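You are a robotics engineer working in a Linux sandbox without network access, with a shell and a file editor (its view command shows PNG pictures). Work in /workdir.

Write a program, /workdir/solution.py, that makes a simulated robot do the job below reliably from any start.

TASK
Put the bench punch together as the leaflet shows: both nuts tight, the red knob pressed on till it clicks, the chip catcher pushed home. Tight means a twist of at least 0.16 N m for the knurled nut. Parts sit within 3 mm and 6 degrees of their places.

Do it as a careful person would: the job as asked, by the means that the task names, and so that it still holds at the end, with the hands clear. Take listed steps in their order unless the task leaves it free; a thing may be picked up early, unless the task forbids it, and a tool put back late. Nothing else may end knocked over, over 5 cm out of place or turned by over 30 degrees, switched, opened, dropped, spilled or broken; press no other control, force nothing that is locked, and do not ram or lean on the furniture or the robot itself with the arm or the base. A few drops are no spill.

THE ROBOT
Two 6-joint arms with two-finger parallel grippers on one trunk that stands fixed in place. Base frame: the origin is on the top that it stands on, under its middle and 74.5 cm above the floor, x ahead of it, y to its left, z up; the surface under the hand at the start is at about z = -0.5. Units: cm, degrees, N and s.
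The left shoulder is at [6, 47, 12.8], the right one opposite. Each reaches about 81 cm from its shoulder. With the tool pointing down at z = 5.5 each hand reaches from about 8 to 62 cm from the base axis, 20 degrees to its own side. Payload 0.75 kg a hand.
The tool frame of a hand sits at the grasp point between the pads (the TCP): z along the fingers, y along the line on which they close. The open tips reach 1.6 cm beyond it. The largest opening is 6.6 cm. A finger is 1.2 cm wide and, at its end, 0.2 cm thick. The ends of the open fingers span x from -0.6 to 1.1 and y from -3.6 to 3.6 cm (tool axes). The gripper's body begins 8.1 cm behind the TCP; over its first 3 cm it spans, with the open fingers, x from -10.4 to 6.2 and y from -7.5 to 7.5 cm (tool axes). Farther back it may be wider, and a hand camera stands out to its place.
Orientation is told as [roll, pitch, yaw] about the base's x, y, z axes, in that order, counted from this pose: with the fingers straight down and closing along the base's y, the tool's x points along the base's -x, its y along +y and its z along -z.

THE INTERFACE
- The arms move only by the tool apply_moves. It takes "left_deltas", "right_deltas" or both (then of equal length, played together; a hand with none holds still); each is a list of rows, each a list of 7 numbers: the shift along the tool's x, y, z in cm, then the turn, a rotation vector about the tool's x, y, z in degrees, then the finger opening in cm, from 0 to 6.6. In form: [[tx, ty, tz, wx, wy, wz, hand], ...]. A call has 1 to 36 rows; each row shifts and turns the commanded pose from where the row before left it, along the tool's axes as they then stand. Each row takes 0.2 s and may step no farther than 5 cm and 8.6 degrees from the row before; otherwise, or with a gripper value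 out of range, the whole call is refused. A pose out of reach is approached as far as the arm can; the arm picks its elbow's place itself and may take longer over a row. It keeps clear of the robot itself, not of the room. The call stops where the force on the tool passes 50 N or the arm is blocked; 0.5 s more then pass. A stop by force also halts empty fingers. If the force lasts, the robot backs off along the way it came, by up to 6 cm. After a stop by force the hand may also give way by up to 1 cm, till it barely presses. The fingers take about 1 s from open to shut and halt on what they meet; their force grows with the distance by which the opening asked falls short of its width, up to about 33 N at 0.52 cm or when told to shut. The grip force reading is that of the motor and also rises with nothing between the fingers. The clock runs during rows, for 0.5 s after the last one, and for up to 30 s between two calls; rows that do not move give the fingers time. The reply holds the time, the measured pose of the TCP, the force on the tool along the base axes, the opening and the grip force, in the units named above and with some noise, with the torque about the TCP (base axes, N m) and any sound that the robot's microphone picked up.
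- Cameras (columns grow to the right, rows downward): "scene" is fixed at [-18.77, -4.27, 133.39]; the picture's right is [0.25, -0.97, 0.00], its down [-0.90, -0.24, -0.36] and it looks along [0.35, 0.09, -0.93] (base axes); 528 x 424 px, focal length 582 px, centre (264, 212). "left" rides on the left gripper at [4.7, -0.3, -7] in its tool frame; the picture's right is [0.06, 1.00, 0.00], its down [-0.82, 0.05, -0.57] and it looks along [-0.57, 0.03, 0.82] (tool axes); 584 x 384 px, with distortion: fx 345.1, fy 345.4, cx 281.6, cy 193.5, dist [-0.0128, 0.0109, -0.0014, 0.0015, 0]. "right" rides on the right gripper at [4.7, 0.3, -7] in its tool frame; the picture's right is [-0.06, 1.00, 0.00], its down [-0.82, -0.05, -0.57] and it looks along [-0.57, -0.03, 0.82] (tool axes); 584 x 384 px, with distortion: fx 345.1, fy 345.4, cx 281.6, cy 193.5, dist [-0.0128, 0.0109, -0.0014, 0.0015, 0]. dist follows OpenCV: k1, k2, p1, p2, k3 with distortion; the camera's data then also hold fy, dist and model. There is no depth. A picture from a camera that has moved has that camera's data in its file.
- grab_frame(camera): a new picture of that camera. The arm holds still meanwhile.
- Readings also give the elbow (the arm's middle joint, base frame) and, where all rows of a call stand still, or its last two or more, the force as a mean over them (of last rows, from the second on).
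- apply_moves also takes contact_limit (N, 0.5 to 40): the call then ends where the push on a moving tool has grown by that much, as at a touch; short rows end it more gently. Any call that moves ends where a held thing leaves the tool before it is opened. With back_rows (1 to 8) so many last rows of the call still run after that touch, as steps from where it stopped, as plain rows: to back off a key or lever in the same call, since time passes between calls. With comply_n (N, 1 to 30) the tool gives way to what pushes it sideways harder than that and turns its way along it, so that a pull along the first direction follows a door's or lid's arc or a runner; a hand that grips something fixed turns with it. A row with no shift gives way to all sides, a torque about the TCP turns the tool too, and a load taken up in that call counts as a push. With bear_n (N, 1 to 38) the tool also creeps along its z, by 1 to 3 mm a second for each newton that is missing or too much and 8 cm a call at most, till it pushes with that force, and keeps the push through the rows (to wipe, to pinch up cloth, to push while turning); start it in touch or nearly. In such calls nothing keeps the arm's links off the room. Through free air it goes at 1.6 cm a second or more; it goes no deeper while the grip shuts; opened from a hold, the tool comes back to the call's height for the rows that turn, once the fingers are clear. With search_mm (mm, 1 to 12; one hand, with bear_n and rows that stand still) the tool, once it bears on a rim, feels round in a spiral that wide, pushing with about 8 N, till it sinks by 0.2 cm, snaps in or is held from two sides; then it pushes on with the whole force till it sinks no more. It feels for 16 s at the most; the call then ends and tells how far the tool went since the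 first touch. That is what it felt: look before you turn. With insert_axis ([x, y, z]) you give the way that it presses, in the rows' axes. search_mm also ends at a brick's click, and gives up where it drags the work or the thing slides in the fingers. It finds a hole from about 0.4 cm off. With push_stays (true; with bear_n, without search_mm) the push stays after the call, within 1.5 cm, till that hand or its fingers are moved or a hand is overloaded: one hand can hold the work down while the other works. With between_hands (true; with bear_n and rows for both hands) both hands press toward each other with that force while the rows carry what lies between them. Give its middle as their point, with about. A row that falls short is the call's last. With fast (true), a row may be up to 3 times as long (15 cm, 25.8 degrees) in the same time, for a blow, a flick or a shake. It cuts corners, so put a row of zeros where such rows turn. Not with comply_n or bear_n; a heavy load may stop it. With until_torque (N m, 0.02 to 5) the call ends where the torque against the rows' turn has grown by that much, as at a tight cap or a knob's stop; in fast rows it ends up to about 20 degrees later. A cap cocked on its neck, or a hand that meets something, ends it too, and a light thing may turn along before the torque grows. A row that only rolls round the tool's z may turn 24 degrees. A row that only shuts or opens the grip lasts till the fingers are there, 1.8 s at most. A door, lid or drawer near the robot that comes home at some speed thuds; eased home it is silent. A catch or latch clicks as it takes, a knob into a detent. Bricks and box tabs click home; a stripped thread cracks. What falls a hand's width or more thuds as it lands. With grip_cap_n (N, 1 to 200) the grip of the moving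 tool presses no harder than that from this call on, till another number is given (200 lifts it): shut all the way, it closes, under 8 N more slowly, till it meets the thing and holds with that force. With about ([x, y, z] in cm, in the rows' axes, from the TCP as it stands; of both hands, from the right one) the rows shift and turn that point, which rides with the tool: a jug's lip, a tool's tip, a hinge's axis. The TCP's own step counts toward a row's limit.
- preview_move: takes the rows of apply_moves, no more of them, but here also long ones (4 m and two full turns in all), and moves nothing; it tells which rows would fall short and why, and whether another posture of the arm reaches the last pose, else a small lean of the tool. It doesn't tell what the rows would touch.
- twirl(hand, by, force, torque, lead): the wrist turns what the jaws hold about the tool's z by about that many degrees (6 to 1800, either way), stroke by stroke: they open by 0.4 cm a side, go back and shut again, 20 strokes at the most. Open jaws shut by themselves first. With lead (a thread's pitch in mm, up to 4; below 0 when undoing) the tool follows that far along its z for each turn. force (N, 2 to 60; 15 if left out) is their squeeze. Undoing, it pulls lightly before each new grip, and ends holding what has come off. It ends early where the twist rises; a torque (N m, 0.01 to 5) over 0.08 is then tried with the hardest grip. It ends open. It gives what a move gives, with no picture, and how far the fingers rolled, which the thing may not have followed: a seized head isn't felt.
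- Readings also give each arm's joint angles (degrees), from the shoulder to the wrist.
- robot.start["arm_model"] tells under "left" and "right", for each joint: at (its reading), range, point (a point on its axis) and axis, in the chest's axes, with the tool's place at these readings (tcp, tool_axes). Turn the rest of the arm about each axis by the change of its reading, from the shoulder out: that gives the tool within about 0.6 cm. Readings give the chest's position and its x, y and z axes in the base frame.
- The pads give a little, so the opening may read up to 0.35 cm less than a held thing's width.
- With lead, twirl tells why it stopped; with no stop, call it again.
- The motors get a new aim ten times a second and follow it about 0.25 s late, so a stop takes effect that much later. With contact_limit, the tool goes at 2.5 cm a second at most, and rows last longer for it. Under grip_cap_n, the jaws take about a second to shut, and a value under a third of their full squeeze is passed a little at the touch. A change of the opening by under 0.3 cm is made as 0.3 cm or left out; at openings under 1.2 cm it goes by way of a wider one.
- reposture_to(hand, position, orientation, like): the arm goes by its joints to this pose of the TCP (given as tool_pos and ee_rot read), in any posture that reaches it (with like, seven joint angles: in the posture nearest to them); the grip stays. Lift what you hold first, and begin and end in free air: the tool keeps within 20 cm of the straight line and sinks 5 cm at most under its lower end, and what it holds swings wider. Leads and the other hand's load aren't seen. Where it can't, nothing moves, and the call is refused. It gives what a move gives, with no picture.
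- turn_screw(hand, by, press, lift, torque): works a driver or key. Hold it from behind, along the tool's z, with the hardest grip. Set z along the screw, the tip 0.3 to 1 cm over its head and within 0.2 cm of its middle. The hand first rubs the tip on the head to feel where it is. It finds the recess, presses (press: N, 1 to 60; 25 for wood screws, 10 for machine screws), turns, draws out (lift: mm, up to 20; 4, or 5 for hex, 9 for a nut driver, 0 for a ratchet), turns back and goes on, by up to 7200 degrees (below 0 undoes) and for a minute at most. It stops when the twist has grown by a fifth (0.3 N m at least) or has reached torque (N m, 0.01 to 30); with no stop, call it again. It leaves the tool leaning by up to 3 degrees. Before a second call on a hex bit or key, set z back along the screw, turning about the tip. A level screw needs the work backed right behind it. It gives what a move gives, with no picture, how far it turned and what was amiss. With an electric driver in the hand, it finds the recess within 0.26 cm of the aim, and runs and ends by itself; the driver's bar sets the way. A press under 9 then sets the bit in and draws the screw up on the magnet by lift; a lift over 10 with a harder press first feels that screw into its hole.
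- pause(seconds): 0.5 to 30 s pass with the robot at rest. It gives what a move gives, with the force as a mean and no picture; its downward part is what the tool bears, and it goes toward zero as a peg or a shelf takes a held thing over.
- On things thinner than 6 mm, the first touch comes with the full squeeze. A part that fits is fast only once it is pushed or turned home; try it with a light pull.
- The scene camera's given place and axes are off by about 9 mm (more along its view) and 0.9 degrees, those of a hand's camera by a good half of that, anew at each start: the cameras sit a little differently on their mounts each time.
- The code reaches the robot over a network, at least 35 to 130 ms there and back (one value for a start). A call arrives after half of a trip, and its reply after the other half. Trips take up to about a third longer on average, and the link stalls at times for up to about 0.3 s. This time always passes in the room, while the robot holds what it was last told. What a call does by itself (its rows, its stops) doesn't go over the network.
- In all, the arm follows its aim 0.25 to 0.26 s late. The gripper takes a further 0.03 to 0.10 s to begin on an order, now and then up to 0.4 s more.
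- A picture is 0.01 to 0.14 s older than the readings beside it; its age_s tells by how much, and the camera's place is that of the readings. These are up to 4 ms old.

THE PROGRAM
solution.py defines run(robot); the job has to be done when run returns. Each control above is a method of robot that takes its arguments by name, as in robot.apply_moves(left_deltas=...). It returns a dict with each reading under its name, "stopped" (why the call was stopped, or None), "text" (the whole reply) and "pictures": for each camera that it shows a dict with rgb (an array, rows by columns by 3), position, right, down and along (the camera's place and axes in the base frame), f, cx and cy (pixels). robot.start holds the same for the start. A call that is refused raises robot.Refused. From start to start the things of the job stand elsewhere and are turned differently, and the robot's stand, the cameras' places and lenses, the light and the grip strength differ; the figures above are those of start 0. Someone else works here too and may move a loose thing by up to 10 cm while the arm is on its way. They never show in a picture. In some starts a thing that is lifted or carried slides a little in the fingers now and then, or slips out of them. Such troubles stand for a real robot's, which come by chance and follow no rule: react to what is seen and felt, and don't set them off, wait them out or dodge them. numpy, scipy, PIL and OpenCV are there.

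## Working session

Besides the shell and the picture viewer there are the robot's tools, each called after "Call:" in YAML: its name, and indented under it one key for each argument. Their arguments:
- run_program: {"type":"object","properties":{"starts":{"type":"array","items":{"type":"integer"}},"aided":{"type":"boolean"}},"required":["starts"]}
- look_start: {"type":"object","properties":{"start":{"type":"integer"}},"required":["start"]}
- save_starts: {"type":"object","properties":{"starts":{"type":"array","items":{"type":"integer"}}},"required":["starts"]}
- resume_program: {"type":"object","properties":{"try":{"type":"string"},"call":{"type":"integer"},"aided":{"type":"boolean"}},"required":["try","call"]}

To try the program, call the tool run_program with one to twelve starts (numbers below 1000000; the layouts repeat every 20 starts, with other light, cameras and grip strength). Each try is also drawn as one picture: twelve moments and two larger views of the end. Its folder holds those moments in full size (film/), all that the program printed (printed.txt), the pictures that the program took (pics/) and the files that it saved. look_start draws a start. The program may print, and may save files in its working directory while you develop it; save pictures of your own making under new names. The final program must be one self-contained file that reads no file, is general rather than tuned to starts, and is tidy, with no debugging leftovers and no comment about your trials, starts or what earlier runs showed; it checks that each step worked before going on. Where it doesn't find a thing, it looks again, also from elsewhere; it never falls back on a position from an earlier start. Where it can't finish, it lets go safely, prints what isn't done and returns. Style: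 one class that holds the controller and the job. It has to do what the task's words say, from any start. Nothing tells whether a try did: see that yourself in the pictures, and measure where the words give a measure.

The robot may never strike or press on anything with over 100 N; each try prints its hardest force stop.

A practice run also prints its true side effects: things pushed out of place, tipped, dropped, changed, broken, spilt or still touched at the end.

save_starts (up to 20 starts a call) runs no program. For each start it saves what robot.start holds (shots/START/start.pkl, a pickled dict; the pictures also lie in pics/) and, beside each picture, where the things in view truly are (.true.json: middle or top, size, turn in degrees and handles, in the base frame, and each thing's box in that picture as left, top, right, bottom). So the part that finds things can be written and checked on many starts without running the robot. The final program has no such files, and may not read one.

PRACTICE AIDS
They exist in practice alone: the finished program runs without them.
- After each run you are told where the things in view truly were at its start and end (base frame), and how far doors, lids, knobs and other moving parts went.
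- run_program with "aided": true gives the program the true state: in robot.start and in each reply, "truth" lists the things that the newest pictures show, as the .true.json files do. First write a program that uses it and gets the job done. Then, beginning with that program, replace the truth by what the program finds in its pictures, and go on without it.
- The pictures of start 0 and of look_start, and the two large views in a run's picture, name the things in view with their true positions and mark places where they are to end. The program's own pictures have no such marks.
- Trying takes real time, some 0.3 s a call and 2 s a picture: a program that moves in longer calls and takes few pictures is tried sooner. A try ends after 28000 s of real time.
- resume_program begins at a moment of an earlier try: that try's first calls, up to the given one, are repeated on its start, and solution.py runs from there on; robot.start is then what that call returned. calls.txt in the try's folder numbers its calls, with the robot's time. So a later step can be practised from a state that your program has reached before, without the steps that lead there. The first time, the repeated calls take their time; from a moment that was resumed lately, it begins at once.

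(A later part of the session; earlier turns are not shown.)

```bash
cd /workdir && cat src/i_job.py
```

```text
    # ------------------------------------------------------------------------ fitting parts

    def gauge(self, hand, seat):
        """Look at the held part and the base together; returns the part's place as this arm finds it here."""
        view = self.look(hand)
        self.check_grip(hand, view)
        view.load = self.load_of(hand)
        return self.track_base([view]) @ seat

    def gaps(self, hand, place):
        """Where the spots that have to fit are, seen from where they belong."""
        spots = mating_spots(hand.held.kind)
        return apply(inv(place) @ self.tool(hand) @ hand.grip, spots) - spots

    def height(self, hand, place):
        return self.gaps(hand, place)[:, 2].max()

    def lower(self, hand, place, height, pace=0.08):
        """Take the held part straight down to a height over its place, or until something stops it."""
        drop = self.gaps(hand, place)[:, 2].mean() - height
        self.glide(hand, shift(-drop * place[:3, 2]) @ self.tool(hand), pace, touching=True)
        log("  down", height, self.gaps(hand, place))  #dbg

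    def feel_round(self, hand):
        """Have the robot feel round for the hole. That leaves its aim unknown, until a stop at a touch resets it."""
        if self.send(hand, [hand.aim] * 3, True, bear_n=4, search_mm=4, insert_axis=(-self.tool(hand)[2, :3]).tolist()):
            aims = [self.reach(hand, shift(0, 0, -0.1 * row) @ forward(hand.chain, hand.aim)) for row in range(1, 21)]
            self.send(hand, aims, True, contact_limit=0.5)

    def mate(self, hand, seat, entry):
        """Offer the held part up to its hole or post, a little differently each time, until it sinks in."""
        kind, misses, taken = hand.held.kind, [], hand.grip
        depth, hover = {"spring": (0.2, 1.8), "nut": (0.2, 1.8), "pin": (0.45, 3.6)}.get(kind, (0.4, 1.8))

        def sunk():
            return np.clip(np.median(misses or entry), entry, entry + 0.25) - self.height(hand, place)

        def astray():
            return norm(self.gaps(hand, place)[:, :2], axis=1).max()

        self.carry(hand, self.base.pose @ seat @ shift(0, 0, entry + hover))
        place = self.gauge(hand, seat)
        if kind == "pin":
            self.sneak(hand, place @ shift(0, 0, entry + 2.4) @ inv(hand.grip), 0.6 * EZ)
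            self.lower(hand, place, entry + 1.2)
        for attempt in range(6 if kind == "spring" else 12):
            aside = turn(EZ, 137 * attempt)[:3, 0] * 0.04 * np.sqrt(attempt)
            tool = place @ shift(aside + (entry + 0.4) * EZ) @ inv(hand.grip)
            if attempt and angle_between(taken[:3, 2], hand.grip[:3, 2]) > 8 and self.cramp(hand, tool, EZ) > 4:
                raise RuntimeError("the %s has turned too far in the fingers" % kind)
            self.sneak(hand, tool, (0.6 if kind == "pin" else 1.0) * EZ)
            log("  hover", attempt, self.gaps(hand, place) - entry * EZ)  #dbg
            self.lower(hand, place, entry - 0.8)
            if kind != "spring" and 0 < sunk() < depth + 0.1 and astray() < 0.35:
                self.lower(hand, place, entry - 1.2, 0.2)
            on_rim = sunk() > -0.4 and astray() < 0.7 and (sunk() < 0.7 * depth or astray() > 0.35)
            if attempt % 2 and kind in ROUND and on_rim:
                misses.append(self.height(hand, place))
                self.feel_round(hand)
            place = self.gauge(hand, seat)
            log("  seen", self.gaps(hand, place) - entry * EZ, dbg.truth(self, kind))  #dbg
            if sunk() > depth and astray() < (0.35 if kind == "spring" else 0.6):
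                return place
            misses.append(self.height(hand, place))
            self.glide(hand, shift(0, 0, 0.9) @ self.tool(hand), 0.3)
        raise RuntimeError("the %s would not go in" % kind)

    def slide_down(self, hand, seat, place):
        """Take a part that has entered down to its place, wiggling it over the posts' shoulders and wherever it binds.

        If one end has caught, the part is set level again.
        """
        kind, shoulder, setbacks, bound = hand.held.kind, SHOULDER_Z - seat[2, 3], 0, False
        while (height := self.height(hand, place)) > SEATED + 0.03 * setbacks:
            if setbacks > 8 or height + seat[2, 3] > POST_Z:
                raise RuntimeError("the %s sticks" % kind)
            above, askew = kind in FLAT and height > shoulder - 0.3, np.ptp(self.gaps(hand, place)[:, 2]) > 0.6
            goal = min(height, shoulder) if askew and above else height - 0.3 if askew else max(height - 1.3, -0.35)
            wiggle = 0.8 * (above or askew or bound)
            self.glide(hand, place @ shift(0, 0, goal) @ inv(hand.grip), 0.04 if wiggle else 0.2,
                       wiggle=wiggle, touching=True)
            log("  slide", goal, self.gaps(hand, place))  #dbg
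            if wiggle or self.height(hand, place) > max(SEATED, height - 0.5):
                place = self.gauge(hand, seat)
                log("  bound?", self.gaps(hand, place), dbg.truth(self, hand.held.kind))  #dbg
            bound = self.height(hand, place) > height - 0.4
            setbacks += bound

    def tighten(self, hand, twist):
        """Turn on by small steps; True once the nut stands the given twist."""
        self.bear(hand, -8 * EZ)
        for _ in range(9):
            self.roll(hand, hand.aim[5] + 0.8, 1)
            log("  twist", -self.tool(hand)[:3, 2] @ self.reply[hand.name + "_moment"], hand.aim[5], hand.read[5])  #dbg
            if -self.tool(hand)[:3, 2] @ self.reply[hand.name + "_moment"] > twist + WRIST_FRICTION:
                return True
        return False

    def screw_down(self, hand, place):
        """Turn the nut down stroke by stroke until it stands well over the twist asked for, as far as the pads allow."""
        twist = 2.2 * TIGHT
        for _ in range(15):
            pose = self.tool(hand) @ hand.grip
            self.bear(hand, -5 * EZ)
            stuck = not self.roll(hand, 160, 9, until_torque=0.12)
            tight = stuck and self.tighten(hand, twist)
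            self.bear(hand, 0 * EZ)
            hand.grip = inv(self.tool(hand)) @ pose
            self.check_grip(hand, self.look(hand))
            log("  stroke", self.gaps(hand, place), dbg.truth(self, "nut"))  #dbg
            if tight and self.height(hand, place) < 0.45:
                return
            twist = max(twist - 0.3 * TIGHT * stuck, 1.3 * TIGHT)
            self.wind_back(hand, hand.held)
        raise RuntimeError("the nut did not come tight")

    def wind_back(self, hand, nut):
        """Open, turn the wrist back well clear of the bar, and take the nut anew with the wrist's axis along the post."""
        self.release(hand, 1.6)
        if apply(self.tool(hand), TIPS)[2] < self.table + SHOULDER_Z + 0.7:
            self.glide(hand, shift(0, 0, 1.5) @ self.tool(hand), 0.3)
        self.roll(hand, -168, 23)
        for tolerance in (0.18, 0.22, 0.26):
            tool = self.tool(hand)
            pads = apply(tool, PADS * [0.1, 1, 1])
            error = pads - apply(nut.pose, 0.9 * EZ)
            log("  back", error, angle_between(tool[:3, 2], -EZ))  #dbg
            if norm([*error * [1, 1, 0.6], 0.12 * angle_between(tool[:3, 2], -EZ)]) < tolerance:
                break
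            self.sneak(hand, shift(-error) @ about(pads, swing(tool[:3, 2], -EZ)) @ tool, 0.6 * EZ)
        self.clasp(hand, nut)

    def draw_near(self):
        """Shift and turn the base a little, by its fence, if no arm reaches over a post with its fingers straight down."""
        def spare(pose):
            wrists = apply(pose, mating_spots("bar") + (POST_Z + 3.8 + self.hands[0].chain.hand) * EZ)
            return np.max([hand.chain.upper + hand.chain.fore - norm(wrists - hand.chain.shoulder, axis=1)
                           for hand in self.hands], axis=0).min()

        def cost(pose):
            moved = inv(self.home) @ pose
            return (norm(moved[:2, 3]) / 4) ** 3 + abs(heading(moved[:, 0]) / 26) ** 3 + max(0, 3.2 - spare(pose)) ** 2 / 8

        base, feet = self.base, self.base.shape.points[::6]
        for _ in range(4):
            if spare(base.pose) > 1.8:
                return
            goals = sorted((base.pose @ shift(x, y, 0) @ turn(EZ, yaw)
                            for x, y, yaw in lattice(span(3, 0.5), span(3, 0.5), span(20, 2))), key=cost)
            goal = min(goals[:150], key=lambda pose: cost(pose) - min(self.room_at(apply(pose, feet), [base]).min(), 0.7))
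            if any(self.set_aside(part) for part in self.lying(*ROUND)
                   if distance_to(base.shape, apply(inv(goal) @ part.pose, part.shape.points)).min() < 1.2):
                continue
            grips = [(grip, base.pose @ inv(grip.pose)) for grip in self.grips_for(base)]
            hand = self.grasp(base, *self.handiest(base, grips, (goal - base.pose)[:3, 3]))
            log("draw", spare(goal), to_twist(inv(self.home) @ goal), hand.name)  #dbg
            for _ in range(2):
                rest = (goal - self.tool(hand) @ hand.grip)[:3, 3] * [1, 1, 0]
                self.glide(hand, goal @ inv(hand.grip), 0.12, touching=True, force=2 * rest / max(norm(rest), 1))
            self.bear(hand, 0 * EZ)
            self.let_go(hand)
            self.track_base(self.survey(hand, [base.pose[:2, 3]]), 4)
            log("drawn", spare(base.pose), to_twist(inv(self.home) @ base.pose))  #dbg

    def touch(self, thing, hand, points):
        """Set the shut fingertips down on one of some points of a thing, as near its middle as is handy."""
        options = [(Record(hand=hand, width=0, fitting=(point[0] / 5.5) ** 2),
                    shift(spot + 0.6 * EZ) @ self.stance(hand, spot, *angles) @ shift(-TIPS))
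                   for point, spot in zip(points, apply(thing.pose, points))
                   for angles in itertools.product(range(0, 36, 7), span(24, 12), span(150, 30))]
        _, tool = self.handiest(None, options, 0.5 * EZ)
        hand.tried.append(self.reach(hand, tool))
        self.set_opening(hand, 0)
        self.travel(hand, self.reach(hand, tool @ shift(0, 0, -3)))
        self.sneak(hand, tool, -tool[:3, 2])
        self.glide(hand, shift(0, 0, -1) @ tool, 0.15, touching=True)
        return hand

    def lift_off(self, hand):
        self.bear(hand, 0 * EZ)
        self.glide(hand, shift(0, 0, 0.6) @ self.tool(hand) @ shift(0, 0, -3), 0.3)

    def press_knob(self, knob):
        """Press on the knob, harder and harder, until it clicks."""
        hand = self.nearer_hand(middle_of(knob))
        self.park(self.other(hand))
        self.touch(knob, hand, [knob.shape.high[2] * EZ])
        for force in (10, 18, 24, 28, 32, 36, 40):
            if self.clicked() or not self.bear(hand, -force * EZ):
                break
        self.lift_off(hand)
        if not self.clicked():
            raise RuntimeError("the knob did not click")

    def clicked(self):
        return "snap" in self.heard or "click" in self.heard

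    def drive(self, hand, pose, way, most):
        """Take the held part one way to a pose in short steps; where it sticks, push ever harder, up to most N.

        The other hand bears on the base and pushes against it. Near the pose the push grows only once more, and it
        ends where the base gives way.
        """
        tool, helper = pose @ inv(hand.grip), self.other(hand)
        force, braced, short = 0, self.tool(helper), (tool - self.tool(hand))[:3, 3] @ way
        while short > 0.3 and force <= most and norm(apply(self.tool(helper) - braced, TIPS)) < 1:
            joints = self.reach(hand, shift(-max(short - 0.9, 0) * way) @ tool)
            self.lean(hand, self.aim_beyond(hand, joints, force * way),
                      brace=self.aim_beyond(helper, self.joints(helper), -HOLD_DOWN * EZ - min(2 + force, 20) * way))
            before, short = short, (tool - self.tool(hand))[:3, 3] @ way
            log("  drive", force, short, (self.tool(hand) - tool)[:3, 3] + short * way, np.array(self.reply[hand.name + "_wrist_force"]), apply(self.tool(helper) - braced, TIPS) @ self.base.pose[:3, :3], np.array(self.reply[helper.name + "_wrist_force"]))  #dbg
            if short < 1.2:
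                most = min(most, force + 3)
            force += 3 * (short > before - 0.3)
        if force:
            self.lean(hand, self.aim_beyond(hand, self.joints(hand), 0 * way),
                      brace=self.aim_beyond(helper, self.joints(helper), -0.7 * HOLD_DOWN * EZ))

    def slide_in(self, hand, step, entered):
        """Push the catcher into its tight slot as far as this grip allows, while the other hand holds the base down.

        It comes with its far end dipped, so that this end keeps to the slot's floor.
        """
        dipped = shift(step.entry) @ about(hand.held.shape.high[1] * EY, turn(EX, -5))
        if not entered:
            self.carry(hand, self.base.pose @ step.seat @ shift(0, -0.8, 1.5) @ dipped)
        place = self.gauge(hand, step.seat)
        way = place[:3, 1]
        short = next((share for share in (0, 0.5)
                      if self.cramp(hand, place @ shift(share * step.short) @ inv(hand.grip), -way) < 2.5), 1)
        goal = place @ shift(short * step.short if short else 0.7 * EY)
        hand.bound_for = [self.reach(hand, goal @ inv(hand.grip))]
        helper = self.touch(self.base, self.other(hand), [(x, 3.85, DECK_Z) for x in span(10.5, 3.5)])
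        log("  helper", short, apply(inv(self.base.pose) @ self.tool(helper), TIPS))  #dbg
        for attempt in range(4 if self.bear(helper, -0.5 * HOLD_DOWN * EZ) else 0):
            if attempt or not entered:
                self.sneak(hand, place @ shift(0, -0.5, 0.7) @ dipped @ inv(hand.grip), 0.7 * EZ)
                for ahead, up in ((0.9, 0.6), (1.1, 0.5), (1.2, -0.4 - 0.1 * attempt)):
                    self.glide(hand, place @ shift(0, ahead, up) @ dipped @ inv(hand.grip), 0.15, touching=True)
                self.drive(hand, place @ shift(0, 2.4, -0.6) @ dipped, way, 3)
            if self.gaps(hand, place)[0, 1] > step.entry[1] + 0.8:
                self.drive(hand, goal, way, 27)
            log("  slid", to_twist(inv(place) @ self.tool(hand) @ hand.grip), self.look(hand) and dbg.truth(self, "catcher"))  #dbg
            if self.gaps(hand, place)[0, 1] > step.entry[1] + 2.6:
                return self.lift_off(helper)
            self.drive(hand, place @ shift(step.entry - 0.8 * EY), -way, 21)
            if self.has_entered("catcher", self.tool(hand) @ hand.grip, step):
                break
            self.glide(hand, shift(0, 0, 2) @ self.tool(hand), 0.3, touching=True)
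            place = self.gauge(hand, step.seat)
        self.lift_off(helper)
        raise RuntimeError("the catcher would not go in")

    # ------------------------------------------------------------------------ the job

    def has_entered(self, kind, pose, step):
        """Whether a part at a pose is caught on the posts or in the slot that lead to a step's place."""
        local, way = inv(self.base.pose @ step.seat) @ pose, unit(step.entry)
        depth = norm(step.entry) - (apply(local, mating_spots(kind)) @ way).max()
        return (kind == step.kind and local[2, 2] > 0.97 and CAUGHT_AT.get(kind, np.inf) < depth < norm(step.entry) + 1.2
                and norm(np.cross(local[:3, 3], way)) < (0.7 if kind in ROUND else 2.0))

    def confirm(self, part, step):
        """Look whether a part that was let go sits at its place; if not, note where it is on the way there."""
        hand, views = self.nearer_hand(middle_of(part)), []
        for _ in range(3):
            views += self.close_view(hand, part, views)
            if len(views) > 1:
                place = self.track_base(views, 3) @ step.seat
                found = self.trace(part, place, step.entry, views)
                off = norm(apply(found.pose - place, part.shape.middle))
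                log("confirm", part.kind, found.share, found.merit, off, to_twist(inv(place) @ found.pose), dbg.truth(self, part.kind))  #dbg
                if found.share > 0.45 and off < 0.3 and angle_between(found.pose[:3, 2], place[:3, 2]) < 6:
                    part.pose = self.base.pose @ step.seat
                    return True
        if len(views) > 1 and found.merit > 4:
            part.pose, part.step = found.pose, None
        else:
            self.lose(part, middle_of(part))
        return False

    def trace(self, part, place, entry, views):
        """The best fit of a part at its place or anywhere along the way there."""
        offsets = np.outer(np.linspace(-0.2, 1.1, 60), entry)[:, None] + lattice(span(0.3, 0.15), span(0.3, 0.15))
        play = 0.2 if part.kind == "catcher" else 5
        poses = [place @ turn(EX, roll) @ turn(EY, pitch) for roll, pitch, _ in lattice(span(play, play), span(play, play))]
        guesses = [pose for _, pose in self.match(part.shape, views, poses, offsets.reshape(-1, 3) @ place[:3, :3].T, 3)[:4]]
        seated, *others = [self.fit(part, views, pose, [0.2] * 3 + [play, play, 2 if part.kind in FLAT else 0.01])
                           for pose in [place] + guesses]
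        log("  trace", *["%.0f:%.1f" % (fit.merit, norm(apply(fit.pose - place, part.shape.middle))) for fit in [seated] + others])  #dbg
        return max([seated] + others, key=lambda fit: 1.25 * fit.merit + 2 if fit is seated else fit.merit)

    def insert(self, step, entered):
        """Bring a part to a step's place and let it go there; one that has already entered is taken as it sits."""
        goal = self.base.pose @ shift(step.short) @ step.seat
        if entered:
            self.park(*self.hands)
            options = [(grip, tool) for grip in self.grips_for(entered)
                       for tool in entered.pose @ SYMMETRIES[step.kind] @ inv(grip.pose)]
            hand = self.grasp(entered, *self.handiest(entered, options, (self.base.pose @ step.seat - entered.pose)[:3, 3]))
            turned = min(goal @ SYMMETRIES[step.kind], key=lambda pose: norm(pose - self.tool(hand) @ hand.grip))
        else:
            hand, self.heard = self.fetch(step), ""
            turned = self.best_turned(hand, [goal], self.way_out(step))
        part, hand.grip = hand.held, hand.grip @ inv(turned) @ goal
        if step.kind == "catcher":
            self.slide_in(hand, step, entered)
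        else:
            place = self.gauge(hand, step.seat) if entered else self.mate(hand, step.seat, norm(step.entry))
            if step.kind == "nut":
                self.screw_down(hand, place)
            else:
                self.slide_down(hand, step.seat, place)
        self.let_go(hand)
        return part

    def caught_part(self, step):
        return next((part for part in self.lying(step.kind) if self.has_entered(part.kind, part.pose, step)), None)

    def do_step(self, step):
        part = self.caught_part(step)
        if step.kind in ("bush", "guide") and not part:
            self.draw_near()
        if not part or step.kind != "knob":
            part = self.insert(step, part)
        if step.kind == "knob":
            self.press_knob(part)
        if not self.confirm(part, step):
            raise RuntimeError("the %s does not sit right" % step.kind)
        self.tick_off(step, part)

    def tick_off(self, step, part):
        part.step = step.number
        for hand in self.hands:
            hand.tried = []
        log("DONE", step.number, step.kind)  #dbg

    def free_hands(self, step):
        """Get both hands empty and clear: a part that has entered stays, any other is laid on the table."""
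        for hand in self.hands:
            part = hand.held
            if part and hand.width < hand.girth / 3:
                hand.held = None
                self.lose(part, self.tool(hand)[:3, 3])
            elif part and (part is self.base or self.has_entered(part.kind, self.tool(hand) @ hand.grip, step)):
                self.let_go(hand)
            if self.clearances(hand, [self.joints(hand)], hand.width, self.load_of(hand)).min() < 1:
                self.glide(hand, shift(LIFT) @ self.tool(hand), 0.4)
            if hand.held:
                hand.girth = hand.girth if self.has_hold(hand) else hand.width + 0.1
                self.put_down(hand, self.best_turned(hand, self.free_places(part), LIFT))

    def take_stock(self, step):
        """After a mishap, make sure of the base, of a part that may have slid or fallen into place, and of bare springs."""
        part = self.caught_part(step)
        self.track_base(self.survey(self.nearer_hand(self.base.pose[:3, 3]), [self.base.pose[:2, 3]]), 12)
        place, part = self.base.pose @ step.seat, part or self.caught_part(step)
        spot = self.last_seen.get(step.kind, place[:3, 3] * (self.missing(step.kind) > 0))
        if not part and norm((spot - place[:3, 3])[:2]) < 3 + norm(step.entry[:2]):
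            part = make_thing(step.kind, merit=2 * SURE) if step.kind in ROUND else self.all_of(step.kind)[0]
            self.forget(part)
            self.things.append(part)
            part.pose = place @ shift(step.entry)
        if part and self.confirm(part, step) and step.kind not in ("nut", "knob"):
            self.tick_off(step, part)
        for spring in self.fitted():
            if spring.kind == "spring" and spring.step + len(PAIR) in [due.number for due in self.open_steps()]:
                self.confirm(spring, STEPS[spring.step])

    def open_steps(self):
        return [step for step in STEPS if all(thing.step != step.number for thing in self.things)]

    def work(self):
        """Take the leaflet's steps in order; a step that goes wrong is begun anew, a few times."""
        failures, mishap = [0] * len(STEPS), None
        while self.open_steps() and max(failures) < TRIES:
            step = mishap or self.open_steps()[0]
            try:
                if mishap:
                    self.free_hands(step)
                    self.take_stock(step)
                else:
                    self.do_step(step)
                mishap = None
            except self.troubles as trouble:
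                log("TROUBLE", step.number, trouble if type(trouble) is RuntimeError else dbg.trace())  #dbg
                mishap, self.cause = step, trouble
                failures[step.number] += 1

    def wind_up(self):
        """Leave both hands empty and clear of the work."""
        for _ in range(TRIES):
            try:
                if self.open_steps():
                    self.free_hands(self.open_steps()[0])
                self.park(*self.hands)
                return
            except self.troubles as trouble:
                log("WIND UP", dbg.trace())  #dbg
                self.cause = self.cause or trouble

    def assemble(self):
        try:
            self.learn_bench()
            self.home = self.base.pose
            self.work()
        except self.troubles as trouble:
            log("GAVE UP", dbg.trace())  #dbg
            self.cause = trouble
        self.wind_up()
        if self.open_steps():
            print("Stopped, as %s. Not fitted: %s." % (self.cause, ", ".join(step.kind for step in self.open_steps())))
        else:
            print("The bench punch is together.")


def run(robot):
    PunchAssembler(robot).assemble()
```

View /workdir/runs/049_start108/film.png

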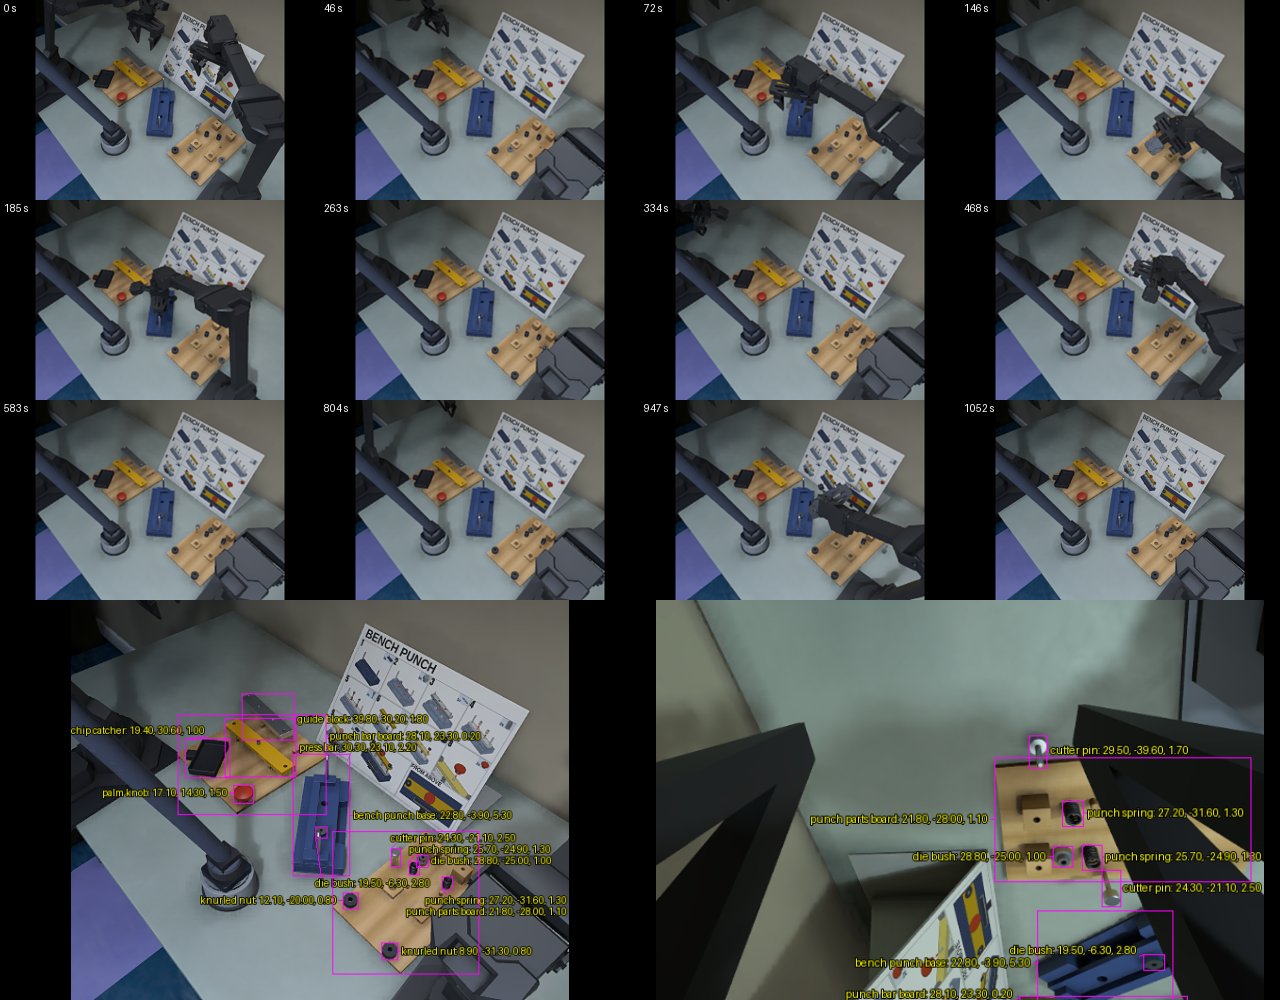

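```bash
cd /workdir && cat src/h_hand.py src/f_move.py
```

```text
    # ------------------------------------------------------------------------ planning grips

    def grips_for(self, part):
        """The ways in which either hand can hold a part, with what it costs to move it and to fit it so.

        A nut is best held along its axis. The catcher is best held leaning back, which leaves room for the other hand,
        and with the camera facing the slot.
        """
        for hand, (point, width, spins, slant) in itertools.product(self.hands, HOLDS[part.kind]):
            spheres = gripper_spheres(width + LEEWAY, inv(hand.mount)[:3, 3])
            usual = point == HOLDS[part.kind][0][0]
            handling = (REGRIP / 2 + 0.6 * (not usual) + 2 * (spins is ENDWISE)
                        + norm(hand.chain.shoulder - part.pose[:3, 3]) / 200)
            pitches = sorted({*span(slant, 10), *span(7.5 * (part.kind == "nut" and usual), 2.5)})
            for spin, pitch in itertools.product(spins, pitches):
                twirls = part.kind == "nut" and usual and abs(pitch) <= 10
                fitting = twirls * (pitch / 2) ** 2 if usual and (twirls or part.kind != "nut") else np.inf
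                pose = shift(PADS * [not twirls, 1, 1]) @ turn(EY, 180 + pitch) @ spin @ inv(shift(point))
                if (distance_to(part.shape, apply(inv(pose), spheres[:, :3])) - spheres[:, 3]).min() > 0.2:
                    crowding = (part.kind == "catcher") * ((0.5 - pose[2, 1]) ** 2 * 25 + 1.5 * (pose[0, 1] > 0))
                    yield Record(hand=hand, pose=pose, width=width, handling=handling, fitting=fitting + crowding)

    def posture_cost(self, hand, tool):
        joints = self.solve(hand, tool) if tool[2, 2] < -0.58 else None
        if joints is None:
            return np.inf
        return (0.1 + (angle_between(tool[:3, 2], -EZ) / 40) ** 2 + 3 * tool[2, 1] ** 2 + 0.3 * (joints[5] / 170) ** 2
                + sum(np.abs(joints - old).max() < 12 for old in hand.tried))

    def hold_cost(self, part, grip, tool, away):
        """How cramped it is to hold a part with the tool at a pose and to shift it by away; infinite if impossible."""
        hand = grip.hand
        path = [self.solve(hand, pose) for pose in (tool, tool @ shift(0, 0, -1.5), tool @ shift(0, 0, -3),
                                                    shift(away / 2) @ tool, shift(away) @ tool)]
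        if any(joints is None for joints in path):
            return np.inf
        room = self.clearances(hand, path[:1], grip.width, ignore=[part])[0]
        if room.min() > 0:
            room = np.minimum(room, self.clearances(hand, path, grip.width + LEEWAY, ignore=[part]).min(0))
        wanted = 0.4 + 0.07 * (1.5 - gripper_spheres(grip.width, inv(hand.mount)[:3, 3])[:, 2])
        margin = min((room[:len(wanted)] / wanted).min(), room[len(wanted):].min() / 2, 1)
        stretch = max(0, 55 - min(joints[2] for joints in path)) / 20
        if margin < 0 or self.fouls_stand(hand, path[0], grip.width + LEEWAY):
            return np.inf
        return 4 * (1 - margin) ** 2 + stretch ** 2 + 20 * max(0, stretch - 1)

    def cramp(self, hand, tool, away):
        return self.hold_cost(hand.held, Record(hand=hand, width=hand.girth), tool, away)

    def handiest(self, part, options, away):
        """Of some ways (grip, tool pose) to hold a part, the one with the easiest posture and the most room."""
        best = (np.inf, None)
        for cost, grip, tool in sorted(((grip.fitting + self.posture_cost(grip.hand, tool), grip, tool)
                                        for grip, tool in options), key=lambda option: option[0]):
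            if cost < best[0]:
                best = min(best, (cost + self.hold_cost(part, grip, tool, away), (grip, tool)), key=lambda option: option[0])
        if best[1] is None:
            raise RuntimeError("there is no room for the hand at the %s" % part.kind)
        return best[1]

    def best_turned(self, hand, poses, away):
        """Of some poses for the held part, turned in any way that leaves it looking the same, the handiest."""
        grip = Record(hand=hand, width=hand.girth, fitting=0)
        tools = [tool for pose in poses for tool in pose @ SYMMETRIES[hand.held.kind] @ inv(hand.grip)]
        return self.handiest(hand.held, [(grip, tool) for tool in tools], away)[1] @ hand.grip

    def free_places(self, part):
        """Poses on bare spots of the table where a part can be set down, to be taken anew or by the other hand."""
        grid = lattice(np.arange(9, 44, 2), span(34, 2), [self.table])
        attitudes = [turn(EZ, yaw) @ turn(EY, 90 * (part.kind in ROUND)) for yaw in range(0, 360, 30)]
        for attitude in attitudes + [np.eye(4)] * (part.kind != "pin"):
            rest = resting(part.shape, attitude)
            points = apply(rest, part.shape.points)
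            points = points[np.unique(np.round(points[:, :2] / 1.2), axis=0, return_index=True)[1]]
            room = self.room_at((grid[:, None] + points).reshape(-1, 3), [part]).reshape(len(grid), -1).min(1)
            for y in (-22, -6, 6, 22):
                worth = np.minimum(room, 5) - 0.3 * norm(grid[:, :2] - [15, y], axis=1) - 100 * (room < 1.6)
                yield shift(grid[worth.argmax()]) @ rest

    def way_out(self, step):
        """From the deepest place to which a part has to be led back to where it is first offered up."""
        return self.base.pose[:3, :3] @ (step.entry * [1, 1.1, 1] - step.short) + 1.8 * EZ

    def plan(self, part, step):
        """The first move of the easiest series that takes a part to its step's place or, with no step, to a bare spot.

        Poses of the part and grips are the nodes of a graph. Its links are first priced by posture alone, and are
        checked for room only when they lie on the best way.
        """
        self.park(*self.hands)
        grips, links = list(self.grips_for(part)), {}
        poses = [part.pose, *self.free_places(part)] + ([self.base.pose @ shift(step.short) @ step.seat] if step else [])
        for (i, pose), (j, grip) in itertools.product(enumerate(poses), enumerate(grips, len(poses))):
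            final = bool(step) and pose is poses[-1]
            extra, away = (grip.fitting, self.way_out(step)) if final else (grip.handling, LIFT)
            options = [Record(cost=extra + self.posture_cost(grip.hand, tool), tool=tool, grip=grip, away=away, final=final,
                              checked=False) for tool in pose @ SYMMETRIES[part.kind] @ inv(grip.pose) if tool[2, 2] < -0.58]
            if options:
                links[i, j] = sorted(options, key=lambda option: option.cost)
        costs = np.full((len(poses) + len(grips),) * 2, np.inf)
        for link, options in links.items():
            costs[link] = options[0].cost
        while True:
            totals, before = dijkstra(costs, directed=False, indices=0, return_predecessors=True)
            nodes = [len(poses) - 1 if step else 1 + totals[1:len(poses)].argmin()]
            if np.isinf(totals[nodes[0]]):
                return None
            while nodes[0]:
                nodes.insert(0, before[nodes[0]])
            way = [(min(pair), max(pair)) for pair in zip(nodes, nodes[1:])]
            link = next((link for link in way[-1:] + way if not links[link][0].checked), None)
            if link is None:
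                take, put = links[way[0]][0], links[way[1]][0]
                log("plan", part.kind, totals[nodes[-1]] - REGRIP / 2, *["%s%d:%.1f" % (links[l][0].grip.hand.name[0], angle_between(links[l][0].tool[:3, 2], -EZ), links[l][0].cost) for l in way], put.tool[:2, 3])  #dbg
                return Record(cost=totals[nodes[-1]], grip=take.grip, tool=take.tool,
                              goal=put.tool @ put.grip.pose, final=put.final)
            option = links[link][0]
            option.cost, option.checked = option.cost + self.hold_cost(part, option.grip, option.tool, option.away), True
            links[link].sort(key=lambda option: option.cost)
            costs[link] = links[link][0].cost

    # ------------------------------------------------------------------------ handling

    def grasp(self, part, grip, tool):
        hand = grip.hand
        hand.tried.append(self.reach(hand, tool))
        hand.girth, hand.opening = grip.width, grip.width + LEEWAY
        self.park(self.other(hand))
        self.travel(hand, self.reach(hand, tool @ shift(0, 0, -3)))
        found = self.fit(part, [self.look(hand)], part.pose, [0.2, 0.2, 0.02, 0.2, 0.2, 0.1 if part.kind in ROUND else 1],
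                         (10, 6, 4, 2, 2), tool @ shift(PADS))
        log("  before grip", found.share, found.count, to_twist(inv(tool) @ found.pose @ inv(part.pose) @ tool))  #dbg
        if found.share < 0.3:
            raise RuntimeError("the %s is no longer where it was seen" % part.kind)
        tool = found.pose @ inv(part.pose) @ tool
        part.pose = tool @ grip.pose
        self.sneak(hand, tool, -1.5 * tool[:3, 2])
        self.clasp(hand, part)
        hand.grip[1, 3] = grip.pose[1, 3]
        return hand

    def clasp(self, hand, part):
        self.set_opening(hand, 0)
        log("  gripped", part.kind, hand.width, hand.girth)  #dbg
        hand.held, hand.grip, part.pose = part, inv(self.tool(hand)) @ part.pose, None
        if not self.has_hold(hand):
            self.let_go(hand)
            raise RuntimeError("the fingers missed the %s" % part.kind)

    def pick(self, part, move):
        hand = self.grasp(part, move.grip, move.tool)
        self.glide(hand, shift(LIFT) @ self.tool(hand), 0.4)
        self.check_grip(hand, self.look(hand))

    def has_hold(self, hand):
        return -0.5 < hand.width - hand.girth < 0.2

    def check_grip(self, hand, view):
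        """See how the part sits between the fingers. A spring's coils look too much alike for that."""
        part, tool = hand.held, inv(self.camera(view)) @ hand.mount
        if not self.has_hold(hand):
            raise RuntimeError("the %s has slipped" % part.kind)
        if part.kind == "spring":
            return
        poses = [tool @ about(PADS, turn(EY, pitch)) @ hand.grip for pitch in span(24, 4)]
        offsets = lattice(span(0.8, 0.08), span(0.16, 0.08), span(0.9, 0.1)) @ tool[:3, :3].T
        guesses = [tool @ hand.grip] + [pose for _, pose in self.match(part.shape, [view], poses, offsets, 3, 150)[:2]]
        stayed, *slid = [self.fit(part, [view], guess, [0.2, 0.1, 0.1, 1.5, 5, 1], (10, 6, 4, 2, 2), tool @ shift(PADS))
                         for guess in guesses]
        doubt = 0.18 if part.kind == "catcher" else 0.05
        found = max(slid + [stayed], key=lambda fit: fit.share * (fit.count > 0.7 * stayed.count) + doubt * (
            (fit is stayed) - norm(to_twist(inv(stayed.pose) @ fit.pose) * np.repeat([1, 0.05], 3))))
        log("  in hand", part.kind, found.share, found.count, found is stayed, to_twist(inv(tool @ shift(PADS)) @ found.pose @ inv(hand.grip) @ shift(PADS)))  #dbg
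        if found.share > 0.3:
            hand.grip = inv(tool) @ found.pose

    def release(self, hand, leeway):
        part, hand.held, hand.bound_for = hand.held, None, []
        part.pose = self.tool(hand) @ hand.grip
        self.set_opening(hand, hand.girth + leeway)

    def let_go(self, hand):
        self.release(hand, LEEWAY)
        self.glide(hand, self.tool(hand) @ shift(0, 0, -3), 0.5)

    def carry(self, hand, pose):
        self.travel(hand, self.reach(hand, pose @ inv(hand.grip)))

    def put_down(self, hand, pose):
        self.carry(hand, shift(0, 0, 2.5) @ pose)
        self.check_grip(hand, self.look(hand))
        self.glide(hand, shift(0, 0, 0.6) @ pose @ inv(hand.grip), 0.4)
        self.glide(hand, shift(0, 0, -0.15) @ pose @ inv(hand.grip), 0.1, touching=True)
        self.let_go(hand)

    def set_aside(self, part):
        move = self.inspect(part) and self.plan(part, None)
        if move:
            self.pick(part, move)
            self.put_down(move.grip.hand, move.goal)
            self.inspect(part)
        return bool(move)

    def fetch(self, step):
        """Get a part into a hand that can fit it, setting it down and taking it anew if need be."""
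        part = None
        for _ in range(10):
            if part is None:
                self.search(step.kind)
                part = min(self.lying(step.kind), key=lambda loose: (
                    norm(middle_of(loose) - self.base.pose[:3, 3]) / 10 - loose.pose[2, 2] + 5 * (loose.merit <= SURE)))
            if not self.inspect(part):
                part = None
                continue
            move = self.plan(part, step)
            if move is None:
                neighbours = [other for other in self.lying(*ROUND, *FLAT) if other is not part]
                neighbours.sort(key=lambda other: distance_to(other.shape, apply(inv(other.pose), [middle_of(part)]))[0])
                if not any(self.set_aside(other) for other in neighbours[:2]):
                    break
                continue
            self.pick(part, move)
            if move.final:
                return move.grip.hand
            self.put_down(move.grip.hand, move.goal)
        raise RuntimeError("no way was found to hold the %s" % step.kind)


class PunchAssembler:
    """Drives both arms and puts the bench punch together."""

    def __init__(self, robot):
        self.robot, self.cause, self.home = robot, None, None
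        self.troubles = (RuntimeError, LookupError, ValueError, robot.Refused)
        self.hands = [Record(name=name, chain=make_chain(robot.start, name), offsets=np.zeros(6), play=-SAG,
                             sag=SAG, opening=OPEN, held=None, tried=[], bound_for=[]) for name in SIDES]
        self.things = [make_thing(kind) for kind in SHAPES if kind not in ROUND]
        self.base = self.all_of("base")[0]
        self.sightings, self.last_seen, self.heard = [], {}, ""
        self.table = -0.5
        self.take_readings(robot.start)
        for hand in self.hands:
            hand.aim = hand.read.copy()
            hand.told_mount = inv(camera_pose(robot.start["pictures"][hand.name])) @ forward(hand.chain, hand.read)
            hand.mount = hand.finger_mount = hand.told_mount

    def all_of(self, *kinds):
        return [thing for thing in self.things if thing.kind in kinds]

    # ------------------------------------------------------------------------ talking to the robot

    def take_readings(self, reply):
        self.reply = reply
        self.heard += str(reply.get("heard", ""))
        for hand in self.hands:
            rotation = Rotation.from_euler("xyz", reply[hand.name + "_ee_rot"], degrees=True).as_matrix()
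            joints = np.array(reply[hand.name + "_joint angles"])[hand.chain.used] * hand.chain.signs
            finer = inverse(hand.chain, frame(rotation, reply[hand.name + "_tool_pos"]) @ FINGERS_DOWN)
            hand.read = finer if finer is not None and np.abs(finer - joints).max() < 2 else joints
            hand.width = reply[hand.name + "_width"]

    def joints(self, hand):
        return hand.read + hand.offsets

    def tool(self, hand):
        return forward(hand.chain, self.joints(hand))

    def other(self, hand):
        return self.hands[self.hands[0] is hand]

    def rows_through(self, hand, aims):
        """Rows that lead through the aims, which are joint angles as the motors count them."""
        pose, rows = forward(hand.chain, hand.aim), []
        for aim in aims:
            goal = forward(hand.chain, aim)
            step = to_twist(inv(pose) @ goal)
            widest = 23.5 if norm(step[:5]) < 1e-7 else 8.4
            for left in range(int(max(norm(step[:3]) / 4.8, norm(step[3:]) / widest)) + 1, 0, -1):
                following = blend(pose, goal, 1 / left)
                rows.append([*np.round(to_twist(inv(pose) @ following), 6).tolist(), float(hand.opening)])
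                pose = following
            hand.play, hand.aim = np.clip(hand.play + aim - hand.aim, -FRICTION_LAG, FRICTION_LAG), np.array(aim)
        return rows

    def send(self, hand, aims, touching=False, brace=None, **options):
        """Take an arm through its aims, and the other one meanwhile to the aim brace; False if they were stopped.

        A joint lags its aim by its play within the friction, which follows from the aims, and by its sag under
        weight, which is learned from every move in free air. A stop takes the strain off both arms.
        """
        rows, partner = self.rows_through(hand, aims), self.other(hand)
        moves = {hand.name + "_deltas": rows}
        if brace is not None:
            moves[partner.name + "_deltas"] = self.rows_through(
                partner, [*np.linspace(partner.aim, brace, len(rows))[1:], brace])
        for first in range(0, len(rows), 36):
            batch = {name: deltas[first:first + 36] for name, deltas in moves.items()}
            self.take_readings(self.robot.apply_moves(**batch, **options))
            if self.reply["stopped"] or "out of reach" in self.reply["text"]:
                for arm in self.hands if self.reply["stopped"] else [hand]:
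                    arm.aim, arm.sag, arm.play = arm.read.copy(), SAG, -SAG
                return False
        if not touching:
            hand.sag = hand.aim - hand.read - hand.play
        return True

    def set_opening(self, hand, opening):
        hand.opening = float(np.clip(opening, 0, OPEN))
        self.send(hand, [hand.aim] * 2)

    # ------------------------------------------------------------------------ reach and clearance

    def solve(self, hand, pose):
        """Joint angles for a pose of the tool, or None unless it lies comfortably within reach."""
        joints = inverse(hand.chain, pose)
        if joints is None or joints[2] < 30 or joints[4] < 12 or abs(joints[3]) > 110:
            return None
        read = joints - hand.offsets
        return joints if np.all((read > hand.chain.limits[:, 0] + 4) & (read < hand.chain.limits[:, 1] - 4)) else None

    def arm_spheres(self, hand, joints, spheres):
        frames = link_frames(hand.chain, joints)
        links = [frames[a][:3, 3] + share * (frames[a + 1][:3, 3] - frames[a][:3, 3])
                 for a, share in ((2, 0.8), (2, 0.6), (2, 0.4), (2, 0.2), (2, 0))]
        return np.vstack([apply(frames[-1], spheres[:, :3]), links]), np.r_[spheres[:, 3], [4.0] * len(links)]

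    def clearances(self, hand, path, opening, load=None, ignore=()):
        """For each set of joint angles, the room around each sphere of the arm and of a load (thing, grip)."""
        spheres = gripper_spheres(opening, inv(hand.mount)[:3, 3])
        if load:
            points = load[0].shape.points
            points = apply(load[1], points[::1 + len(points) // 90])
            spheres = np.vstack([spheres, np.c_[points, np.zeros(len(points))]])
        placed = [self.arm_spheres(hand, joints, spheres) for joints in path]
        centres, radii = np.vstack([centre for centre, _ in placed]), placed[0][1]
        room = np.minimum(centres[:, 2] - self.table, self.room_at(centres, ignore))
        partner = self.other(hand)
        for joints in [self.joints(partner), *partner.bound_for]:
            others, sizes = self.arm_spheres(partner, joints, gripper_spheres(partner.width, inv(partner.mount)[:3, 3]))
            room = np.minimum(room, (cdist(centres, others) - sizes).min(1) - ARM_GAP)
        return room.reshape(len(path), -1) - radii

    def room_at(self, points, ignore=()):
        """Distance from points to the robot's stand and all things known to lie about."""
        room = distance_to(STAND, points)
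        for thing in self.things:
            if thing.pose is not None and not any(thing is skipped for skipped in ignore):
                local = apply(inv(thing.pose), points)
                near = np.all((local > thing.shape.low - 8) & (local < thing.shape.high + 8), axis=1)
                if near.any():
                    room[near] = np.minimum(room[near], distance_to(thing.shape, local[near]))
        return room

    def fouls_stand(self, hand, joints, opening):
        """Whether the robot would stop short of a posture so as to keep clear of its own body."""
        centres, radii = self.arm_spheres(hand, joints, gripper_spheres(opening, inv(hand.mount)[:3, 3]))
        if (distance_to(STAND, centres) - radii).min() > 4:
            return False
        poses = [forward(hand.chain, aim)
                 for aim in np.linspace(hand.aim, joints - hand.offsets + [0, 0, 0.7, 0, -0.7, 0], 6)]
        rows = [[*to_twist(inv(a) @ b).tolist(), float(min(opening, OPEN))] for a, b in zip(poses, poses[1:])]
        return " %d (row" % len(rows) in self.robot.preview_move(**{hand.name + "_deltas": rows})["text"]

    def load_of(self, hand):
        return (hand.held, hand.grip) if hand.held else None

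    # ------------------------------------------------------------------------ moving

    def raised(self, hand, joints, height):
        """Joint angles with the tool at least so high above the table, drawn in where the reach needs it."""
        pose = forward(hand.chain, joints)
        rise = self.table + height - pose[2, 3]
        if rise <= 0:
            return joints
        inward = unit((hand.chain.shoulder - pose[:3, 3]) * [1, 1, 0])
        for pull in (0, 0.15, 0.3, 0.5):
            higher = self.solve(hand, shift(rise * (EZ + pull * inward)) @ pose)
            if higher is not None and np.abs(higher - joints).max() < 90:
                return higher
        return joints - np.eye(6)[1] * rise / max(norm(pose[:3, 3] - hand.chain.shoulder), 30) / DEG

    def drawn_back(self, hand, joints, distance):
        """Joint angles with the tool drawn back along its fingers, where the reach allows it."""
        behind = self.solve(hand, forward(hand.chain, joints) @ shift(0, 0, -distance))
        return behind if behind is not None and np.abs(behind - joints).max() < 45 else joints

    def leg(self, hand, a, b, pace):
        """Joint angles from a to b in rows of at most about pace cm, easing in and out."""
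        ends = [forward(hand.chain, joints)[:3, 3] for joints in (a, (a + b) / 2, b)]
        length = max(norm(np.diff(ends, axis=0), axis=1).sum(), 0.4 * np.abs(b - a).max())
        shares = np.linspace(0, 1, int(1.3 * length / pace + np.sqrt(length / pace)) + 2)[1:]
        return [a + (b - a) * (share - 0.8 * np.sin(2 * np.pi * share) / (2 * np.pi)) for share in shares]

    def route(self, hand, goal):
        """Corner points of the lowest way to the goal that keeps clear of everything, or None."""
        start, best = self.joints(hand), (-np.inf, None)
        for back, detour, height in sorted(itertools.product((0, 7), range(6), (0, 7, 11, 15, 19, 23, 28)),
                                           key=lambda way: (way[1] > 1, way[0], way[2])):
            first, last = self.drawn_back(hand, start, back), self.drawn_back(hand, goal, back)
            a, b = self.raised(hand, first, height), self.raised(hand, last, height)
            folded = self.raised(hand, (a + b) / 2 + [0, -18, 26, 0, -8, 0], height)
            midway = (a, folded, np.r_[a[:5], b[5]], np.r_[b[:5], a[5]], np.r_[folded[:5], b[5]],
                      self.parked(hand))[detour]
            corners = [start, first, a, midway, b, last, goal]
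            path = [start] + [joints for a, b in zip(corners, corners[1:]) for joints in self.leg(hand, a, b, 2.0)]
            room = self.clearances(hand, path, hand.width, self.load_of(hand)).min(1)
            gone = np.r_[0, np.cumsum(np.abs(np.diff(path, axis=0)).max(1))]
            wanted = np.minimum(TRAVEL_GAP, np.minimum(room[0] + 0.04 * gone, room[-1] + 0.04 * (gone[-1] - gone)) - 0.1)
            spare = (room - wanted).min()
            if spare >= 0:
                return corners
            if np.all(room > np.minimum(wanted - 0.3, 0.9)):
                best = max(best, (spare, corners), key=lambda option: option[0])
        return best[1]

    def travel(self, hand, goal):
        """Take a clear way to the goal. A sag far from the usual means that the robot has shifted its own aim."""
        drift = hand.sag - np.clip(hand.sag, SAG - 0.7, SAG + 0.7)
        hand.aim, hand.sag = hand.aim - drift, hand.sag - drift
        corners = self.route(hand, goal)
        if corners is None:
            raise RuntimeError("no clear way for the %s arm" % hand.name)
        path = [joints for a, b in zip(corners, corners[1:]) if np.abs(b - a).max() > 1e-6
                for joints in self.leg(hand, a, b, 2.8 if hand.held else 3.8)]
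        if path and not self.follow(hand, path):
            raise RuntimeError("the %s arm was stopped on its way" % hand.name)

    def parked(self, hand):
        return np.array([12 * SIDES[hand.name], -22, 105, 0, 90, np.clip(self.joints(hand)[5], -90, 90)])

    def park(self, *hands):
        for hand in hands:
            if np.abs(self.joints(hand) - self.parked(hand))[:3].max() > 5:
                self.travel(hand, self.parked(hand))

    def strain(self, hand, force):
        """How far the soft joints must be aimed beyond where they are for the fingertips to push by a force (N)."""
        wrench = np.r_[force, np.cross(self.tool(hand)[:3, :3] @ PADS, force)] / 100
        return wrench @ jacobian(hand.chain, self.joints(hand)) / STIFFNESS

    def follow(self, hand, path, force=(0, 0, 0), wiggle=0, **options):
        """Take the joints through true angles, allowing for their sag and friction and for a force to push with.

        Meanwhile the wrist may wiggle by some degrees.
        """
        aims, play, last, strain = [], hand.play, self.joints(hand), self.strain(hand, force)
        for row, joints in enumerate(path, 1 - len(path)):
            way = np.clip((joints - last) / 0.12, -1, 1)
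            play = play + way ** 2 * (np.sign(way) * FRICTION_LAG - play)
            last = np.where(np.abs(way) == 1, joints, last)
            aims.append(joints - hand.offsets + hand.sag + play + strain + wiggle * np.sin(row * WIGGLE_RATES))
        return self.send(hand, aims + aims[-1:], **options)

    def reach(self, hand, pose):
        """Joint angles for a pose of the tool, which leans outward about its fingertips if the arm is too short."""
        side = unit(np.cross(pose[:3, 3] - hand.chain.shoulder, EZ))
        for lean in np.arange(0, 25, 0.5):
            joints = inverse(hand.chain, about(apply(pose, PADS), turn(side, lean)) @ pose)
            if joints is not None and joints[2] > 22:
                return joints
        raise RuntimeError("a place is out of the %s arm's reach" % hand.name)

    def glide(self, hand, pose, pace=1.0, **options):
        """Move the tool straight from where it truly is to a pose, by pace cm a row."""
        here = self.tool(hand)
        count = int(norm(to_twist(inv(here) @ pose) * np.repeat([1, 0.1], 3)) / pace) + 1
        return self.follow(hand, [self.reach(hand, blend(here, pose, (row + 1) / count)) for row in range(count)], **options)

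    def sneak(self, hand, pose, away):
        """Come to a pose exactly: from a little way off, with every joint turning one way only, in ever shorter steps."""
        goal, sag = self.reach(hand, pose), hand.sag
        way = goal - self.reach(hand, shift(away) @ pose)
        way = np.where(way < 0, -1, 1) * np.maximum(np.abs(way), RUN_UP)
        self.follow(hand, np.linspace(self.joints(hand), goal - 1.3 * way, 4)[1:])
        for stage, share in enumerate((0.75, 0.3, 0, 0)):
            start = self.joints(hand)
            rest = goal - share * way - start
            if stage == 3 and (self.tool(hand) - pose)[:3, 3] @ unit(away) < 0.13:
                break
            ahead = rest * way <= 0
            lag = np.where(ahead, hand.play, np.sign(way) * FRICTION_LAG) + hand.sag - hand.offsets
            aims = list(np.linspace(start, start + rest * ~ahead, 6)[1:] + lag)
            self.send(hand, aims + aims[-1:], touching=stage == 3)
            if (self.tool(hand) - forward(hand.chain, goal - share * way))[:3, 3] @ unit(away) > 0.8 + share:
                hand.sag = sag
                self.glide(hand, shift(away) @ self.tool(hand))
                raise RuntimeError("the %s hand met something" % hand.name)
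        log("    sneak", stage, apply(self.tool(hand) - pose, PADS), (self.joints(hand) - goal) * np.sign(way))  #dbg

    def roll(self, hand, angle, pace, **options):
        """Turn the wrist alone to an angle, by pace degrees a row."""
        rows = int(abs(angle - hand.aim[5]) / pace) + 1
        return self.send(hand, np.linspace(hand.aim, np.r_[hand.aim[:5], angle], rows + 1)[1:], True, **options)

    def aim_beyond(self, hand, joints, force):
        """The aim at which the fingertips push by a force (N, base axes) once the joints are at the given angles."""
        lag = joints - self.joints(hand) + self.strain(hand, force)
        return hand.read + hand.sag + lag + np.clip(lag, -FRICTION_LAG, FRICTION_LAG)

    def lean(self, hand, aim, **options):
        return self.send(hand, [*np.linspace(hand.aim, aim, 6)[1:], aim], touching=True, **options)

    def bear(self, hand, force):
        """Stay in place and push by a force; False if the fingertips found nothing firm."""
        before = self.tool(hand)
        self.lean(hand, self.aim_beyond(hand, self.joints(hand), force))
        log("  bear", force, np.array(self.reply[hand.name + "_wrist_force"]), (self.tool(hand) - before)[:3, 3])  #dbg
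        return norm((self.tool(hand) - before)[:3, 3]) < 1
```

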